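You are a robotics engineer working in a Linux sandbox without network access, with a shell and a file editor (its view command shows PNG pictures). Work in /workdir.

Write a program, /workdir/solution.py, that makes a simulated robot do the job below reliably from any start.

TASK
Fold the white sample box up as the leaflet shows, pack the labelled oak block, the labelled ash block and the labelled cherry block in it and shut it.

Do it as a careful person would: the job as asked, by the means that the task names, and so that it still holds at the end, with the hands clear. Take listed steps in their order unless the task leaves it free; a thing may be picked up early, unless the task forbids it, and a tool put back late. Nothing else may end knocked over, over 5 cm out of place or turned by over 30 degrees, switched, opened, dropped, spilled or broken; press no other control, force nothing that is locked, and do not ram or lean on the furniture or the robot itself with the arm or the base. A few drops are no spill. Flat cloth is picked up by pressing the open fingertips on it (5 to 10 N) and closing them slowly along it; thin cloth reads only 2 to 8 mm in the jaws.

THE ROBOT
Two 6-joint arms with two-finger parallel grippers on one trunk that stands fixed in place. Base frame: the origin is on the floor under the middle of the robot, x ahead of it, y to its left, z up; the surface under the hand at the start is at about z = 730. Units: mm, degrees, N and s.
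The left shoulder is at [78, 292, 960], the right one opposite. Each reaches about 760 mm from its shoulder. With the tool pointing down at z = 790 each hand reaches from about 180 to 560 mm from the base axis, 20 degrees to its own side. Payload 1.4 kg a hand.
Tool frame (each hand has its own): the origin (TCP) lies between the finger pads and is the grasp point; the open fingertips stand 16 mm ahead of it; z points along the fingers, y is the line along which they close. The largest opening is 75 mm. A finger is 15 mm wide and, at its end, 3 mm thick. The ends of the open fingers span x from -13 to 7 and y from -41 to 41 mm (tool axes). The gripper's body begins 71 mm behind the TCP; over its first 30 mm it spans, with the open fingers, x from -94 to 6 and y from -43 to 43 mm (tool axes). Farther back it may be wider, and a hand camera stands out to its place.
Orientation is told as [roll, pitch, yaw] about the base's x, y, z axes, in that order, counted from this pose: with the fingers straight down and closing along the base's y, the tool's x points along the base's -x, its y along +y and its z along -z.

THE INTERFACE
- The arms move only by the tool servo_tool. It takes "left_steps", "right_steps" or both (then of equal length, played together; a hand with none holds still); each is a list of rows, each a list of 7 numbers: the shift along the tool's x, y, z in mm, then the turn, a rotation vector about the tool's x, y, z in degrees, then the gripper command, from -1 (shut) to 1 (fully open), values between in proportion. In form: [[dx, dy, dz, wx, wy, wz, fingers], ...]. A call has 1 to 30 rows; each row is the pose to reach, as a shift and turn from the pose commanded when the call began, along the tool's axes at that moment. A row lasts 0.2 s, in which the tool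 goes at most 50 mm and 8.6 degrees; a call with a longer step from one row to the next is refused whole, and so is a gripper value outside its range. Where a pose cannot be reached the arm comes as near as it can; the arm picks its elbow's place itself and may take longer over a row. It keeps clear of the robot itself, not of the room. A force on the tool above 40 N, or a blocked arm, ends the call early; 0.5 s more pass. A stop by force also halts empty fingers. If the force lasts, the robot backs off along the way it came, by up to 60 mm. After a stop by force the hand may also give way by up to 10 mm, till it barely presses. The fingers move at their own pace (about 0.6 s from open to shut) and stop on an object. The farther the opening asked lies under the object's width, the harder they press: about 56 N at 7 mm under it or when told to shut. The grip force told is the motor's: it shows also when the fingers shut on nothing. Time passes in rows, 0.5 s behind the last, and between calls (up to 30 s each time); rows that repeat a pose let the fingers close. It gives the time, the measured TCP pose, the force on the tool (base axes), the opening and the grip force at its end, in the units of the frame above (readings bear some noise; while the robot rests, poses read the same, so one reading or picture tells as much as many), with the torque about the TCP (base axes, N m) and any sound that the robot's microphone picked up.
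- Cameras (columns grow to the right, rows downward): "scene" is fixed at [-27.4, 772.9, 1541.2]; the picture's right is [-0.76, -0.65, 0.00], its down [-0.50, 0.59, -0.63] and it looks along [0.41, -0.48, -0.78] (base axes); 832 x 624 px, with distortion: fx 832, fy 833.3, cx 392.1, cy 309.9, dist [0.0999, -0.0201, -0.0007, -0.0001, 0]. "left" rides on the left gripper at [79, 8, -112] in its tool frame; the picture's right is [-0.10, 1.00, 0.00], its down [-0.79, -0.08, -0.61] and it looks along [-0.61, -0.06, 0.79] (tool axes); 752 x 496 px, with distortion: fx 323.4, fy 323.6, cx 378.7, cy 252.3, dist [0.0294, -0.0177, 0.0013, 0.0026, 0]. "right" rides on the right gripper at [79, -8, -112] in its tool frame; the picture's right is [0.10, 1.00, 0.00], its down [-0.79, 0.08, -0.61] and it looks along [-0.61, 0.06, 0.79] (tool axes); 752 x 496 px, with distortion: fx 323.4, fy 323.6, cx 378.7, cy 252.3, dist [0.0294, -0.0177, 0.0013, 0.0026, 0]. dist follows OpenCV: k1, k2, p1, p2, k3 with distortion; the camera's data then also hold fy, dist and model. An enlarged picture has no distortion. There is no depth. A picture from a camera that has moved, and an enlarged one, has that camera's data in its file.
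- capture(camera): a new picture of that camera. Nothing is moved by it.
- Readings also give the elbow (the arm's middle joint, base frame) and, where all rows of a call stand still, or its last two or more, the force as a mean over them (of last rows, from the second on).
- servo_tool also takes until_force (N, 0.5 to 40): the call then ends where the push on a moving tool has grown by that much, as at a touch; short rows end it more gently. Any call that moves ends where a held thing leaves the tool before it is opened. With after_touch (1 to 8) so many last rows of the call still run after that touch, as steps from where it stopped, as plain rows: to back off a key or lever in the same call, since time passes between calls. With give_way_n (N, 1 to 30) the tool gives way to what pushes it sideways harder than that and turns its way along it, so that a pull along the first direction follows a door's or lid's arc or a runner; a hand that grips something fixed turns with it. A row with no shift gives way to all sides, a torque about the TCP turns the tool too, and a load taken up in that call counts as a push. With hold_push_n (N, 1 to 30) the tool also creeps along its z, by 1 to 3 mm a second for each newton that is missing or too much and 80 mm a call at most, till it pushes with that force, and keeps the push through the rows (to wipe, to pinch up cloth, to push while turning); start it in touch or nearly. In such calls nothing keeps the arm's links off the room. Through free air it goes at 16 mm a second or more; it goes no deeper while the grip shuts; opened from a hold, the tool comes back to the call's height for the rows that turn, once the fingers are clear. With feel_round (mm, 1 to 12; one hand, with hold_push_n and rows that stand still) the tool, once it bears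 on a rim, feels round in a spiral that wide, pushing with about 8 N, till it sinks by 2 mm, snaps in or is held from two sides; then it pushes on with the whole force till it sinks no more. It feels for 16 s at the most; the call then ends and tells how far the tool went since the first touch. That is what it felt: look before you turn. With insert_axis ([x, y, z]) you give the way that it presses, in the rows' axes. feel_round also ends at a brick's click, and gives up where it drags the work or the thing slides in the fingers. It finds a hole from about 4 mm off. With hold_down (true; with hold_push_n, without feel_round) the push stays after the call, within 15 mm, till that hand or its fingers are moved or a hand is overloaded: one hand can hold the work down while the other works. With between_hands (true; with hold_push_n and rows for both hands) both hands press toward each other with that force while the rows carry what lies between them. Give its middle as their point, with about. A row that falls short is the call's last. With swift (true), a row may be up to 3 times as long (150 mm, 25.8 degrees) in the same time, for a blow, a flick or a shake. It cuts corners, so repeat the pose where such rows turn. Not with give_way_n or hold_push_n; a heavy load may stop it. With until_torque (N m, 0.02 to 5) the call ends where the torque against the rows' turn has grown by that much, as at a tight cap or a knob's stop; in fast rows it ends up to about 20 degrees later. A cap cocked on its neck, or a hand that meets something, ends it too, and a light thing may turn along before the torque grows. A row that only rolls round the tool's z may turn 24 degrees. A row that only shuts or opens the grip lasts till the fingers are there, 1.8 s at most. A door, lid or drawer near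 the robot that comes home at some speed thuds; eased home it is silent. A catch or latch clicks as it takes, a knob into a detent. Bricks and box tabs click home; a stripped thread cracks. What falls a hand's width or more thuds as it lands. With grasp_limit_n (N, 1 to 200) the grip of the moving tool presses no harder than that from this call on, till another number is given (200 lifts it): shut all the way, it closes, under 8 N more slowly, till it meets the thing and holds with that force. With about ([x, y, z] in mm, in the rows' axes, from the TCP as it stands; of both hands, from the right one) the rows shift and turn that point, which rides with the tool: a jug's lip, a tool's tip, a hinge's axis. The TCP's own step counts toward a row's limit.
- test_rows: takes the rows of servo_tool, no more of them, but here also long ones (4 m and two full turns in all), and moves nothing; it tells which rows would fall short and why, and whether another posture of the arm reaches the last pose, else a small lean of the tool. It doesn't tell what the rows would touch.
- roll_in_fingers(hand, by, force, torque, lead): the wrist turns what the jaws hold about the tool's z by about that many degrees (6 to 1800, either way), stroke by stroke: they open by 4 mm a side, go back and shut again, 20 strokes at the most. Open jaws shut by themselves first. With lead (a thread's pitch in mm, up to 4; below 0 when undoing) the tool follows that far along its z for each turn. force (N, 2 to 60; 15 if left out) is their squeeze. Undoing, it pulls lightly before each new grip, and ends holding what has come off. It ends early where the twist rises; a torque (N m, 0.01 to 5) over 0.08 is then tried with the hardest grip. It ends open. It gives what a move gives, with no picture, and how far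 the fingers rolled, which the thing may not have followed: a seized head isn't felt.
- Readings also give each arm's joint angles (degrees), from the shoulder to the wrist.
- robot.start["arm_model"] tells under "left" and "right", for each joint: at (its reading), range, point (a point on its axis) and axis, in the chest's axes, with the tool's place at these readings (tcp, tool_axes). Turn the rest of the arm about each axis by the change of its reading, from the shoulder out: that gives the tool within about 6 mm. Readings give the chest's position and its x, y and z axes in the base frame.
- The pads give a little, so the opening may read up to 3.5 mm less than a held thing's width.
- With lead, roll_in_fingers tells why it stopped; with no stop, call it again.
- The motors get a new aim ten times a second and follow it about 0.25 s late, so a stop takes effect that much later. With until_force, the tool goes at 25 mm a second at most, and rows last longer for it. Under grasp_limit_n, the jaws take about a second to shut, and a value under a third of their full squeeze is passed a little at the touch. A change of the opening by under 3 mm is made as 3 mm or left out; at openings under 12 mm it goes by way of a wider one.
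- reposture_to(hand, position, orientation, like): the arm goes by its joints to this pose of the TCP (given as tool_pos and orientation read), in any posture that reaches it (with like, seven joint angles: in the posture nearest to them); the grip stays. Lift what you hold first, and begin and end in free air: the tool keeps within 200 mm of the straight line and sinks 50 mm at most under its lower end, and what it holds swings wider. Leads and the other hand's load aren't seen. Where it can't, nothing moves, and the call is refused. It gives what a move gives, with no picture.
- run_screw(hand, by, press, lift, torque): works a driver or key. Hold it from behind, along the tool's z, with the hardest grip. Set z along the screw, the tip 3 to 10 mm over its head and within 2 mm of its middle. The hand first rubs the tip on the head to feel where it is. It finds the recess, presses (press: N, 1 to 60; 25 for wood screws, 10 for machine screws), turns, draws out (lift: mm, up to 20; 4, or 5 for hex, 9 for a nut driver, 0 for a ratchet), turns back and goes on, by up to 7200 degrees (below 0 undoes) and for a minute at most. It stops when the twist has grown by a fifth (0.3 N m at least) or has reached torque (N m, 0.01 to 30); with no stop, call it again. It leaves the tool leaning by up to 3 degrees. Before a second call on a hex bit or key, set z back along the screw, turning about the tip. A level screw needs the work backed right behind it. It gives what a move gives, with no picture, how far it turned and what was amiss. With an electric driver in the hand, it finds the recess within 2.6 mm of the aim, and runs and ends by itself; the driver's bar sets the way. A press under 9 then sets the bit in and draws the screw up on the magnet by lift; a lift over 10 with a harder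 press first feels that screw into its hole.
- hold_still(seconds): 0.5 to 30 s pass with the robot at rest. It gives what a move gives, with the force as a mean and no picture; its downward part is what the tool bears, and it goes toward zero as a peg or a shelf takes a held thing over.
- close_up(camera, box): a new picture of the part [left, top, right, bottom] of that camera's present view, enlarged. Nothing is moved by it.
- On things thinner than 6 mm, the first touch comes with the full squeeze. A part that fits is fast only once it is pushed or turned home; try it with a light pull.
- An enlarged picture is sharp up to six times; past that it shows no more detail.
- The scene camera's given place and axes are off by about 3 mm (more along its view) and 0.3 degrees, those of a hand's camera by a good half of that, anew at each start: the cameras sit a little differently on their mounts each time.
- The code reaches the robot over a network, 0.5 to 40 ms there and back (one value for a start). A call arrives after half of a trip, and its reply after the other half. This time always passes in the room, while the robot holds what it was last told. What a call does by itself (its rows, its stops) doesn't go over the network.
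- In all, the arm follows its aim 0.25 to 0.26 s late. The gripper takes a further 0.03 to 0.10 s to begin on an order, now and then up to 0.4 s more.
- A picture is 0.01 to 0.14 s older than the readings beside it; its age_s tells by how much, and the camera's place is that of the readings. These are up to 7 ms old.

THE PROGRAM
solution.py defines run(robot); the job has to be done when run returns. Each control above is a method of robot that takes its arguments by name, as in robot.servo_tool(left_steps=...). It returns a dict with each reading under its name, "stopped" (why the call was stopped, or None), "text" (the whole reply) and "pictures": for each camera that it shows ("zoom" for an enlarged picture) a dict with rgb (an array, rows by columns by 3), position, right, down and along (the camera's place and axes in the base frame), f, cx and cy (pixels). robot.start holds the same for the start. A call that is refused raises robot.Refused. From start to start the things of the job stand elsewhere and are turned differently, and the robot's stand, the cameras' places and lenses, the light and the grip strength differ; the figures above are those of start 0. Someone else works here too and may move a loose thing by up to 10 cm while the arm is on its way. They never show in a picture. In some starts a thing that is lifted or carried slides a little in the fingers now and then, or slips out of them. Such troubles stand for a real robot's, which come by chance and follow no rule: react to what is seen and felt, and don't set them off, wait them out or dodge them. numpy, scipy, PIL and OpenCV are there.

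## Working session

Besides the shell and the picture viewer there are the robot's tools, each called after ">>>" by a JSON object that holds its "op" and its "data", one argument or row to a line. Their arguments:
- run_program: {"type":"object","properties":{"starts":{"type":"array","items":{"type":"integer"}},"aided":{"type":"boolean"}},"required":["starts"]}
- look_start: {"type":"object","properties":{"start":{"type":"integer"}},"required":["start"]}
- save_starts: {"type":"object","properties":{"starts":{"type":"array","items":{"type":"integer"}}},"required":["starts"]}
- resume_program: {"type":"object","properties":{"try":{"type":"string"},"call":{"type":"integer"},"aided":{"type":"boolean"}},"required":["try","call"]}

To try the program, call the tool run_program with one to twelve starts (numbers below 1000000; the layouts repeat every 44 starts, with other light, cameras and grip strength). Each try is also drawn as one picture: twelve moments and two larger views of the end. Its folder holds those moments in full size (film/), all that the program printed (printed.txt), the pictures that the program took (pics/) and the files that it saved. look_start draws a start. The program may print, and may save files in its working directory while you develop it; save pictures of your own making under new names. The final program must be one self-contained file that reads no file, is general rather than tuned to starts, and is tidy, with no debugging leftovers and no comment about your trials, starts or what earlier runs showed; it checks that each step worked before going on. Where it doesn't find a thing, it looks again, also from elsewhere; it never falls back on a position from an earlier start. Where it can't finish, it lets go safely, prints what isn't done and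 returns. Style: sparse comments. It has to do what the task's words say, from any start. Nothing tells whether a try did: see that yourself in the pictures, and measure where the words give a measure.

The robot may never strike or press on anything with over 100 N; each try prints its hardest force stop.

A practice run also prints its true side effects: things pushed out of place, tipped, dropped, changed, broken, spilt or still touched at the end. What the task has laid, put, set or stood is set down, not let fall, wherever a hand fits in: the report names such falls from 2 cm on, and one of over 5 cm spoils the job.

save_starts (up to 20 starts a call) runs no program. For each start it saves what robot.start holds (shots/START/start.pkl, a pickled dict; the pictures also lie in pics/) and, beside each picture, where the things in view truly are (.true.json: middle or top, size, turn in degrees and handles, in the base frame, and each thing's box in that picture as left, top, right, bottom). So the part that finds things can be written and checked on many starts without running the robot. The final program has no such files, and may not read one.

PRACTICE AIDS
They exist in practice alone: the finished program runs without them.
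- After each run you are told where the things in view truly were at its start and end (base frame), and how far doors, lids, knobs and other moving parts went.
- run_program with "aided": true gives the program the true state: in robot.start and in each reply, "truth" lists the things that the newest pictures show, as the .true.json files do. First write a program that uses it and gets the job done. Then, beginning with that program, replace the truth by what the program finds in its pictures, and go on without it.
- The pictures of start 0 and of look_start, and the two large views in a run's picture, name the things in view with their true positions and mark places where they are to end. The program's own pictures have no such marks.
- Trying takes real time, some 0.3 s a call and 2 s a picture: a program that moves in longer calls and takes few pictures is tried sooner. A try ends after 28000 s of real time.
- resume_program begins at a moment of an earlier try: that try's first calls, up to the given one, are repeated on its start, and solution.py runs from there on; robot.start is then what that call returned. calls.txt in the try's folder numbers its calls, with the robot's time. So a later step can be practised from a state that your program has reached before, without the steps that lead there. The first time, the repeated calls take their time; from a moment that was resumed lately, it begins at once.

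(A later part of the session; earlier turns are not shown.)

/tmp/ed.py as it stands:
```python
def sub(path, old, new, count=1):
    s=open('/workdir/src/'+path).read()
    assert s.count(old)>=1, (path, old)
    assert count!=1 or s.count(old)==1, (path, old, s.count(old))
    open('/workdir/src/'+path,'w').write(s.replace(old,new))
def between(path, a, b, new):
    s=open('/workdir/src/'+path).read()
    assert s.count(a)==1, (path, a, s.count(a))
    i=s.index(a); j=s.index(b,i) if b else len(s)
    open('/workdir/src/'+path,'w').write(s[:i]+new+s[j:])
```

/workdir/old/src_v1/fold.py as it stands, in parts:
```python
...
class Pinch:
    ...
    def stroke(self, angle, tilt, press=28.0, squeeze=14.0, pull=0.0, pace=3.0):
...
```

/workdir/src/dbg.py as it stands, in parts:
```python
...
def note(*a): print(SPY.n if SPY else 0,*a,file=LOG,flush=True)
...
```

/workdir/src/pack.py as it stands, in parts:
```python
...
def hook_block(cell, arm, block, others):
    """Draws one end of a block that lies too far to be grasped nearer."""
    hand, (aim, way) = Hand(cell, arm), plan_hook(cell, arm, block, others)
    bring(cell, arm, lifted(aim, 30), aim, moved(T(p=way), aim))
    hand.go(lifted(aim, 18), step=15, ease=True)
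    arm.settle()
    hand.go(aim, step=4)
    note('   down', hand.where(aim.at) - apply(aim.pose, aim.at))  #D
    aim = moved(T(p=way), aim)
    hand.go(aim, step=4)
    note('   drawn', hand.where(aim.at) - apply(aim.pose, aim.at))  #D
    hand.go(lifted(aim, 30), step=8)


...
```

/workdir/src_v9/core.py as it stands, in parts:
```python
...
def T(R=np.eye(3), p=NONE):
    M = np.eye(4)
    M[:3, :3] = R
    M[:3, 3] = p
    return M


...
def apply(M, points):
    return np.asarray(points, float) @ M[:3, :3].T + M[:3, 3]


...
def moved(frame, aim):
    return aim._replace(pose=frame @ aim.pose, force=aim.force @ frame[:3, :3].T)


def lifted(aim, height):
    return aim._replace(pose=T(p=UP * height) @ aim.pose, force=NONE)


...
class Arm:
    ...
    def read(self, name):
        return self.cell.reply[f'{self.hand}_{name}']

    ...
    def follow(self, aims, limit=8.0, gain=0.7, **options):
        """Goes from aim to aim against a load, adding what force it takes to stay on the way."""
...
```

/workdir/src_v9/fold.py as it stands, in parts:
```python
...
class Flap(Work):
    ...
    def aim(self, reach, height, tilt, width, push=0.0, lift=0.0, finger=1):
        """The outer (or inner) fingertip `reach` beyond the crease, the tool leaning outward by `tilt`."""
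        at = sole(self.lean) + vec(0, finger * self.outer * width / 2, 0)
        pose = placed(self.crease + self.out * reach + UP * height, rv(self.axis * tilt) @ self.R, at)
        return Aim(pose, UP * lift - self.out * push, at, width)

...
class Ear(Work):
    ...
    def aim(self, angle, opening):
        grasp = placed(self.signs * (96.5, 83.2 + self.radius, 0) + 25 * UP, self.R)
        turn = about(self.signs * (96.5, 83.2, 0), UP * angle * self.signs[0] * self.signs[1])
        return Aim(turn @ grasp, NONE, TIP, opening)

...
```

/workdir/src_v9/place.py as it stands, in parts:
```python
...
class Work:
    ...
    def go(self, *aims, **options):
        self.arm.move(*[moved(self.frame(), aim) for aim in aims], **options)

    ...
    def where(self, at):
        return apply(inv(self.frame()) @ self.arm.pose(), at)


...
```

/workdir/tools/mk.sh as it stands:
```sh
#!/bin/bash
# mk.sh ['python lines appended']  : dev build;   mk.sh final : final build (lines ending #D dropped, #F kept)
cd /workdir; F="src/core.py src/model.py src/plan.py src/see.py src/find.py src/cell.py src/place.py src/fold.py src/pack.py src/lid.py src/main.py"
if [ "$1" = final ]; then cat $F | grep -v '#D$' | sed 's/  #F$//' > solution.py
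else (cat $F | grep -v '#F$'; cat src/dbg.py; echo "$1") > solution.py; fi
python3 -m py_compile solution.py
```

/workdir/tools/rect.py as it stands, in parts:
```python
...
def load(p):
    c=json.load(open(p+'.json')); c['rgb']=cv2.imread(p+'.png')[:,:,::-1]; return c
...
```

>>> {"op": "resume_program", "data": {
  "try": "092_start61",
  "call": 923,
  "aided": true
}}

```text
start 61: the program ran to its end; ended at 1660 s after 76 calls; force stops 0; side effects: none; picture: runs/093_start61/film.png
truly, at the start (base frame, mm): white sample box middle [469.0, 211.0, 731.0], turned 22.0 degrees; labelled oak block middle [742.0, -149.0, 751.0], turned 66.0 degrees; white sample box inside top [468.0, 213.0, 733.0], turned 22.0 degrees; labelled ash block middle [669.0, -116.0, 751.0], turned 66.0 degrees; labelled cherry block middle [596.0, -84.0, 751.0], turned 66.0 degrees; white sample box left back ear middle [316.0, 268.0, 731.0], turned to 0.0 degrees (shut 90.0, open 0.0); white sample box left side middle [357.0, 166.0, 731.0], turned to 0.0 degrees (shut 90.0, open 0.0); white sample box back wall middle [427.0, 314.0, 731.0], turned to -0.0 degrees (shut 90.0, open 0.0); white sample box left lid wing middle [284.0, 373.0, 731.0], turned to 0.0 degrees (shut 90.0, open 0.0); white sample box left front ear middle [399.0, 61.0, 731.0], turned to -0.0 degrees (shut 90.0, open 0.0); white sample box lid middle [387.0, 411.0, 731.0], turned to -0.0 degrees (shut 90.0, open 0.0); white sample box front wall middle [510.0, 108.0, 731.0], turned to -0.0 degrees (shut 90.0, open 0.0); white sample box wall top middle [521.0, 83.0, 731.0], turned to -0.0 degrees (shut 90.0, open 0.0); white sample box right back ear middle [539.0, 359.0, 731.0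], turned to 0.0 degrees (shut 90.0, open 0.0); white sample box right side middle [580.0, 257.0, 731.0], turned to 0.0 degrees (shut 90.0, open 0.0); white sample box inner wall middle [531.0, 58.0, 731.0], turned to -0.0 degrees (shut 90.0, open 0.0)
truly, at the end (base frame, mm): white sample box middle [444.0, 54.0, 731.0], turned -17.0 degrees; labelled oak block middle [455.0, 62.0, 742.0], turned 74.0 degrees; white sample box inside top [444.0, 56.0, 733.0], turned -17.0 degrees; labelled ash block middle [401.0, 80.0, 742.0], turned 73.0 degrees; labelled cherry block middle [506.0, 46.0, 742.0], turned 77.0 degrees; white sample box left lid wing middle [411.0, 294.0, 748.0], turned to 60.5 degrees (shut 90.0, open 0.0); white sample box lid flap middle [529.0, 335.0, 751.0], turned to 101.7 degrees (shut 90.0, open 0.0); white sample box left back ear middle [401.0, 153.0, 756.0], turned to 92.7 degrees (shut 90.0, open 0.0); white sample box lid middle [507.0, 261.0, 732.0], turned to -0.0 degrees (shut 90.0, open 0.0); white sample box back wall middle [476.0, 160.0, 732.0], turned to 0.0 degrees (shut 90.0, open 0.0); white sample box left side middle [351.0, 83.0, 756.0], turned to 89.4 degrees (shut 90.0, open 0.0); white sample box right lid wing middle [605.0, 235.0, 748.0], turned to 60.2 degrees (shut 90.0, open 0.0); white sample box right back ear middle [535.0, 114.0, 756.0], turned to 89.1 degrees (shut 90.0, open 0.0); white sample box wall top middle [419.0, -26.0, 779.0], turned to 92.2 degrees (shut 90.0, open 0.0)
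truly, parts that move: white sample box left back ear turns from 90 (shut) to 0 (open) degrees: 0 at the start, -8.6 to 164.5 on the way, 92.7 at the end; white sample box left side turns from 90 (shut) to 0 (open) degrees: 0 at the start, 0 to 140.1 on the way, 89.4 at the end; white sample box back wall turns from 90 (shut) to 0 (open) degrees: -0 at the start, -1.5 to 0.3 on the way, 0 at the end; white sample box left lid wing turns from 90 (shut) to 0 (open) degrees: 0 at the start, 0 to 108.7 on the way, 60.5 at the end; white sample box left front ear turns from 90 (shut) to 0 (open) degrees: -0 at the start, -8.4 to 131.6 on the way, 89.6 at the end; white sample box lid turns from 90 (shut) to 0 (open) degrees: -0 at the start, -0.5 to 1.4 on the way, -0 at the end; white sample box front wall turns from 90 (shut) to 0 (open) degrees: -0 at the start, -2 to 92.2 on the way, 89.4 at the end; white sample box wall top turns from 90 (shut) to 0 (open) degrees: -0 at the start, -0.2 to 97.3 on the way, 92.2 at the end
The box is folded, packed and shut.
```

```bash
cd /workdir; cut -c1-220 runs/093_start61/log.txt
python3 - <<'EOF'
import pickle
L=pickle.load(open('/workdir/runs/093_start61/log.pkl','rb')); last=None
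for r in L:
    for t in r.get('truth') or []:
        if 'block' in t['name'] and r['kind'].startswith('cap') and 'oak' in t['name'] and (t['centre'],t['yaw'])!=last: last=(t['centre'],t['yaw']); print(r['n'],t['name'],t['centre'],t['yaw'],t.get('tilt'))
EOF
```

```text
923 == packing the blocks t0 cpu2 wall1373
923 -- ck
923 DO Put  right [1.0, 24.0] score 20 at [439.  49. -18.]
923 -- ck
926   blocks p1 cherry cherry [-7.4 -9.  -1.5] 0 m3 ; ash ash [-6.5 -7.4 -1.5] -1 m3 ;
929   blocks p2 oak oak [-12.5 -15.    0. ] -1 m3 ;
929 pack 2 1 oak -58 u 1 [ 0.6 -0.  -0.8] [-31.2   0.    8.8]
929   relay -99 False
929    hook 13 1 [ 0.7 -0.3 -0.6] [-0.   0.9 -0.5] [40.  46.7 -2. ] [-56.3  26.   -0. ]
934    down [0.6 0.8 1.8]
935    drawn [ 9.1 -2.5 11.4]
941 check p5 t1559 sup 708 0.85 err [-4.9 -4.5 -0.5]  | wing-=60 top=92 be-=93 fe+=90 front=89 inner=87 tuck=102 fe-=90 side+=89 side-=89 be+=89 wing+=60 box(444, 54, -17, 0) 
941 -- ck
944   blocks p6 cherry cherry [-9.2 -9.1 -1.5] 0 m3 ; ash ash [-8.6 -7.5 -1.5] -1 m3 ;
947   blocks p7 oak oak [-12.5 -15.3   0. ] -1 m2 ;
947 pack 2 1 oak -3 u -1 [ 0.7  0.  -0.7] [-32.2   0.    9.4]
947   relay -99 False
947    hook 15 1 [ 0.8 -0.1 -0.6] [-0.6  0.1 -0.8] [33.4 42.4 -2. ] [-47.1  40.3  -0. ]
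950    down [-2.2  0.2 -4.3]
951    drawn [ 9.  -3.4  9.4]
957 check p10 t1589 sup 713 0.85 err [-4.9 -4.5 -0.5]  |  
957 -- ck
960   blocks p11
963   blocks p12 oak oak [-11.7 -15.3   0. ] -1 m3 ;
966   blocks p13 cherry cherry [-2.4 -9.5 -1.5] 0 m3 ; ash ash [-2.7 -7.4 -1.5] -1 m3 ;
966 pack 2 1 oak 27 u 5 [ 0.7  0.  -0.7] [-7.2  0.   9.4]
970   blocks p14 oak oak [-14.1 -13.8   0. ] -1 m4 ;
975    touch right 0.1 -4.2
977    held 41.2 37.8
981    peek p15 
993 check p18 t1650 sup 695 0.84 err [-4.9 -4.9 -0.6]  |  
993 -- ck
996   blocks p19 ash ash [-7.  -7.2 -1.5] -1 m3 ; cherry cherry [-8.6 -8.7 -1.5] -1 m3 ; oak oak [-8.  -7.9 -1.5] -1 m3 ;
999    peek p20 
999 END t1660 cpu15 wall1505 mem608
926 labelled oak block [742.0, -149.0, 751.0] 66.0 0
939 labelled oak block [722.0, -137.0, 751.0] 50.0 0
955 labelled oak block [704.0, -116.0, 751.0] 32.0 0
981 labelled oak block [455.0, 61.0, 813.0] 73.0 1
991 labelled oak block [455.0, 62.0, 742.0] 74.0 0
```

View /workdir/runs/093_start61/film.png

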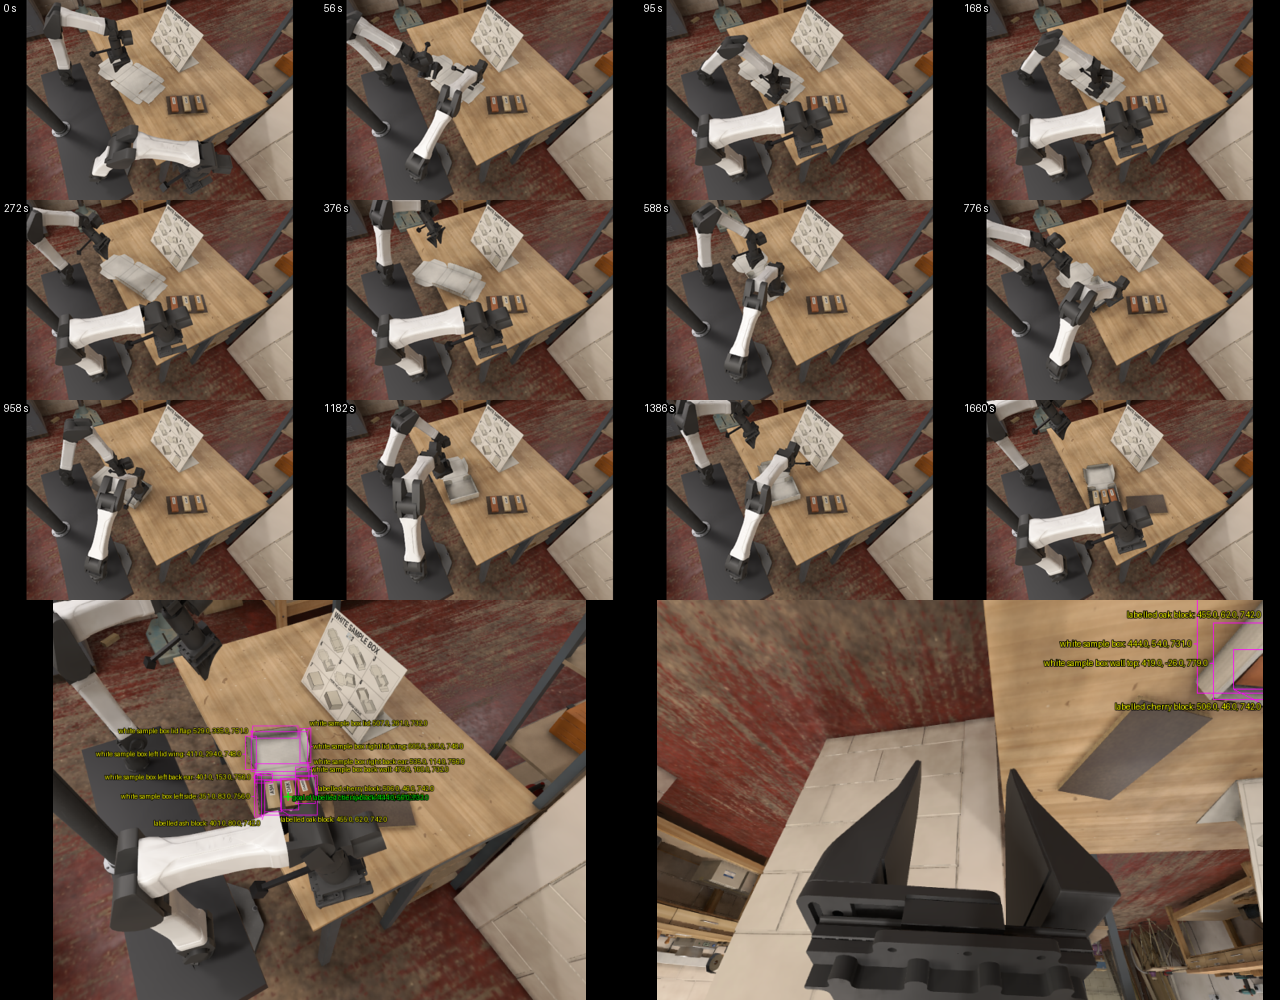

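```bash
cd /workdir; cat > /tmp/e11.py <<'EOF'
exec(open('/workdir/tools/ed.py').read())
sub('pack.py',"""    aim = moved(T(p=way), aim)
    hand.go(aim, step=4)
    note('   drawn', hand.where(aim.at) - apply(aim.pose, aim.at))  #D
    hand.go(lifted(aim, 30), step=8)
""","""    stroke = [moved(T(p=way * share), aim) for share in np.linspace(0.1, 1, 8)]
    hand.follow(*stroke)
    note('   drawn', hand.where(aim.at) - apply(stroke[-1].pose, aim.at), arm.force)  #D
    hand.go(lifted(stroke[-1], 30), step=8)
""")
EOF
python3 /tmp/e11.py; tools/mk.sh 'RESUME=[("092_start61",923),("092_start85",1020),("092_start49",834)]; STOP=7'
```

```text
(no output)
```

>>> {"op": "resume_program", "data": {
  "try": "092_start61",
  "call": 923,
  "aided": true
}}

```text
start 61: the program ran to its end; ended at 1630 s after 66 calls; force stops 0; side effects: none; picture: runs/094_start61/film.png
truly, at the start (base frame, mm): white sample box middle [469.0, 211.0, 731.0], turned 22.0 degrees; labelled oak block middle [742.0, -149.0, 751.0], turned 66.0 degrees; white sample box inside top [468.0, 213.0, 733.0], turned 22.0 degrees; labelled ash block middle [669.0, -116.0, 751.0], turned 66.0 degrees; labelled cherry block middle [596.0, -84.0, 751.0], turned 66.0 degrees; white sample box left back ear middle [316.0, 268.0, 731.0], turned to 0.0 degrees (shut 90.0, open 0.0); white sample box left side middle [357.0, 166.0, 731.0], turned to 0.0 degrees (shut 90.0, open 0.0); white sample box back wall middle [427.0, 314.0, 731.0], turned to -0.0 degrees (shut 90.0, open 0.0); white sample box left lid wing middle [284.0, 373.0, 731.0], turned to 0.0 degrees (shut 90.0, open 0.0); white sample box left front ear middle [399.0, 61.0, 731.0], turned to -0.0 degrees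 (shut 90.0, open 0.0); white sample box lid middle [387.0, 411.0, 731.0], turned to -0.0 degrees (shut 90.0, open 0.0); white sample box front wall middle [510.0, 108.0, 731.0], turned to -0.0 degrees (shut 90.0, open 0.0); white sample box wall top middle [521.0, 83.0, 731.0], turned to -0.0 degrees (shut 90.0, open 0.0); white sample box right back ear middle [539.0, 359.0, 731.0], turned to 0.0 degrees (shut 90.0, open 0.0); white sample box right side middle [580.0, 257.0, 731.0], turned to 0.0 degrees (shut 90.0, open 0.0); white sample box inner wall middle [531.0, 58.0, 731.0], turned to -0.0 degrees (shut 90.0, open 0.0)
truly, at the end (base frame, mm): white sample box middle [444.0, 54.0, 731.0], turned -17.0 degrees; labelled oak block middle [459.0, 67.0, 742.0], turned 73.0 degrees; white sample box inside top [444.0, 56.0, 733.0], turned -17.0 degrees; labelled ash block middle [401.0, 80.0, 742.0], turned 73.0 degrees; labelled cherry block middle [505.0, 46.0, 742.0], turned 79.0 degrees; white sample box left lid wing middle [411.0, 294.0, 748.0], turned to 60.5 degrees (shut 90.0, open 0.0); white sample box lid flap middle [529.0, 335.0, 751.0], turned to 101.7 degrees (shut 90.0, open 0.0); white sample box left back ear middle [401.0, 153.0, 756.0], turned to 92.7 degrees (shut 90.0, open 0.0); white sample box lid middle [507.0, 261.0, 731.0], turned to -0.0 degrees (shut 90.0, open 0.0); white sample box back wall middle [476.0, 160.0, 731.0], turned to 0.0 degrees (shut 90.0, open 0.0); white sample box left side middle [351.0, 83.0, 756.0], turned to 89.4 degrees (shut 90.0, open 0.0); white sample box right lid wing middle [605.0, 235.0, 748.0], turned to 60.2 degrees (shut 90.0, open 0.0); white sample box right back ear middle [535.0, 114.0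, 756.0], turned to 89.1 degrees (shut 90.0, open 0.0); white sample box wall top middle [420.0, -26.0, 779.0], turned to 92.1 degrees (shut 90.0, open 0.0)
truly, parts that move: white sample box left back ear turns from 90 (shut) to 0 (open) degrees: 0 at the start, 0 to 92.7 on the way, 92.7 at the end; white sample box left side turns from 90 (shut) to 0 (open) degrees: 0 at the start, 0 to 89.4 on the way, 89.4 at the end; white sample box back wall turns from 90 (shut) to 0 (open) degrees: -0 at the start, -0 to -0 on the way, 0 at the end; white sample box left lid wing turns from 90 (shut) to 0 (open) degrees: 0 at the start, 0 to 60.5 on the way, 60.5 at the end; white sample box left front ear turns from 90 (shut) to 0 (open) degrees: -0 at the start, -0 to 89.6 on the way, 89.6 at the end; white sample box lid turns from 90 (shut) to 0 (open) degrees: -0 at the start, -0 to -0 on the way, -0 at the end; white sample box front wall turns from 90 (shut) to 0 (open) degrees: -0 at the start, -0 to 89.4 on the way, 89.4 at the end; white sample box wall top turns from 90 (shut) to 0 (open) degrees: -0 at the start, -0 to 92.2 on the way, 92.1 at the end
The box is folded, packed and shut.
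```

```bash
cd /workdir; cat > tools/blk.py <<'EOF'
import pickle,sys
L=pickle.load(open(f'/workdir/runs/{sys.argv[1]}/log.pkl','rb')); last={}
for r in L:
    for t in r.get('truth') or []:
        if ('block' in t['name'] or 'board' in t['name']) and r['kind'].startswith('cap') and (t['centre'],t['yaw'])!=last.get(t['name']): last[t['name']]=(t['centre'],t['yaw']); print(r['n'],t['name'],t['centre'],t['yaw'],t.get('tilt'))
EOF
grep -E "pack |hook|down|drawn|held|TROU|touch" runs/094_start61/log.txt | cut -c1-200; python3 tools/blk.py 094_start61
```

```text
929 pack 2 1 oak -59 u 1 [ 0.6 -0.  -0.8] [-31.2   0.    8.8]
929    hook 13 1 [ 0.7 -0.3 -0.6] [-0.   0.8 -0.5] [40.  46.7 -2. ] [-56.4  25.7  -0. ]
934    down [ 0.3 -0.2  1.4]
942    drawn [2.8 0.8 5.7] [-1.8  0.4 -1.3]
957 pack 2 1 oak 12 u 5 [ 0.7  0.  -0.7] [-32.2   0.    9.4]
964    touch right -0.8 -5.1
966    held 41.2 37.1
926 labelled oak block [742.0, -149.0, 751.0] 66.0 0
926 labelled ash block [401.0, 80.0, 742.0] 73.0 0
926 labelled cherry block [497.0, 47.0, 742.0] 72.0 0
929 order board [669.0, -116.0, 736.0] 66.0 0
946 labelled oak block [706.0, -131.0, 751.0] 52.0 0
970 labelled oak block [453.0, 60.0, 804.0] 72.0 6
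981 labelled oak block [459.0, 67.0, 742.0] 73.0 0
981 labelled cherry block [505.0, 46.0, 742.0] 79.0 0
```

```bash
cd /workdir; tools/mk.sh final; wc solution.py; awk 'length>130' solution.py | wc -l; awk 'length>120' solution.py | wc -l; awk '{print length}' solution.py | sort -n | tail -3; python3 -m pyflakes solution.py 2>&1 | head; python3 - <<'EOF'
import ast,re,collections,builtins
src=open('/workdir/solution.py').read(); t=ast.parse(src)
names=collections.Counter(re.findall(r'[A-Za-z_]\w*',src))
for n in ast.walk(t):
    if isinstance(n,(ast.FunctionDef,ast.ClassDef)) and names[n.name]<2: print('unused def',n.name)
    if isinstance(n,(ast.Import,ast.ImportFrom)):
        for a in n.names:
            if names[a.asname or a.name]<2: print('unused import',a.name)
for n in t.body:
    if isinstance(n,ast.Assign):
        for x in ast.walk(n.targets[0]):
            if isinstance(x,ast.Name) and names[x.id]<2: print('unused const',x.id)
glob=set(dir(builtins))|{x.id for n in t.body if isinstance(n,(ast.Assign,ast.For)) for x in ast.walk(n) if isinstance(x,ast.Name) and isinstance(x.ctx,ast.Store)}|{n.name for n in t.body if isinstance(n,(ast.FunctionDef,ast.ClassDef))}|{a.asname or a.name for n in t.body if isinstance(n,(ast.Import,ast.ImportFrom)) for a in n.names}
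def fns(t):
    for n in t.body:
        if isinstance(n,ast.FunctionDef): yield n
        if isinstance(n,ast.ClassDef): yield from fns(n)
for f in fns(t):
    st={x.id for x in ast.walk(f) if isinstance(x,ast.Name) and isinstance(x.ctx,ast.Store)}|{a.arg for x in ast.walk(f) if isinstance(x,ast.arguments) for a in x.args+x.kwonlyargs+[y for y in (x.vararg,x.kwarg) if y]}|{x.name for x in ast.walk(f) if isinstance(x,(ast.FunctionDef,ast.ExceptHandler)) and x is not f and x.name}
    ld={x.id for x in ast.walk(f) if isinstance(x,ast.Name) and isinstance(x.ctx,ast.Load)}
    u=st-ld-{'_','self'}; d=ld-st-glob
    if u: print('unused local',f.name,u)
    if d: print('UNDEFINED',f.name,d)
at=collections.Counter((x.attr,type(x.ctx).__name__) for x in ast.walk(t) if isinstance(x,ast.Attribute))
print('attrs never read',[a for a,c in at if c=='Store' and not at[a,'Load']])
EOF
grep -n "#" solution.py | grep -v -- "-----" | cut -c1-170
```

```text
  2740  15940 130458 solution.py
15
73
136
138
139
python3.13: No module named pyflakes
unused local places {'row'}
unused local find_leaflet {'eye'}
unused local top_view {'depth'}
unused local strain {'spots'}
unused local attempt {'trouble'}
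unused local roll {'bend', 'front'}
UNDEFINED behind {'TILT'}
attrs never read []
107:STIFFNESS = np.radians([80, 80, 80, 10, 10, 10])  # N m per degree
108:FRICTION = vec(0.25, 1.0, 0.6, 0.5, 0.48, 0.42)  # degrees of lag
110:GIVE = 0.16  # mm per N that the readings don't show
112:# A pose of the tool, the force it is to exert at the tool point `at`, and its opening.
343:            # A pad that merely comes off the card stops the call too; the push is then built up again gently.
362:# Box axes: u across the box, v from its front toward the lid, w up from the table.
443:# Balls in tool axes (x, y, z, radius); a finger's y counts outward from its pad.
453:BERTH = RADII + np.r_[np.zeros(len(HAND) + 3), 0, 8, 16, 26, 36, 45, 45, 45]  # what the other arm has to keep off
503:        # A finger that came down on card beyond the table's edge would tip the box off.
631:# Points on edges, the way along each (the face lies to its left), and what they belong to.
662:BLOOM = 0.25  # pixels by which white spreads
1031:BLOCKS = {'oak': 0.21, 'ash': 0.09, 'cherry': 0.38}  # how much redder than its label each wood is
1266:    # Till the board is found, it may lie anywhere.
1649:# name: the crease's middle, the way out, the flap's width, and how far along the crease a hand may work
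1728:        # Too light a grip loses the edge, too hard a one pulls the inner finger off its foothold.
1743:            # A crease sets only with time, and the edge may slip off before the end.
1792:    MOMENT, OVER = 200.0, 172.0  # N mm that a crease takes; degrees
1867:    # The three creases' angles, the push and the jaws' opening while the edge rides on the outer pad.
1931:        # A light grip lets the fingertips give way where they reach beyond the crease.
1993:                # Pressed hard on the sides, the front wall levers its ears in under the inner wall.
2060:# name: how far the ear is turned, and where it should come to rest. The front wall is to find its ears in its way,
2061:# or it pushes them under the inner wall; the back wall is to find them out of its way.
2070:        # Where the fingers' broad side faces the crease, it comes up against the side wall.
2279:            # An arm that is all but stretched out shakes.
2450:# The lid's slopes at which the wings are folded in, are inside the walls, and the tuck comes to the front wall.
```

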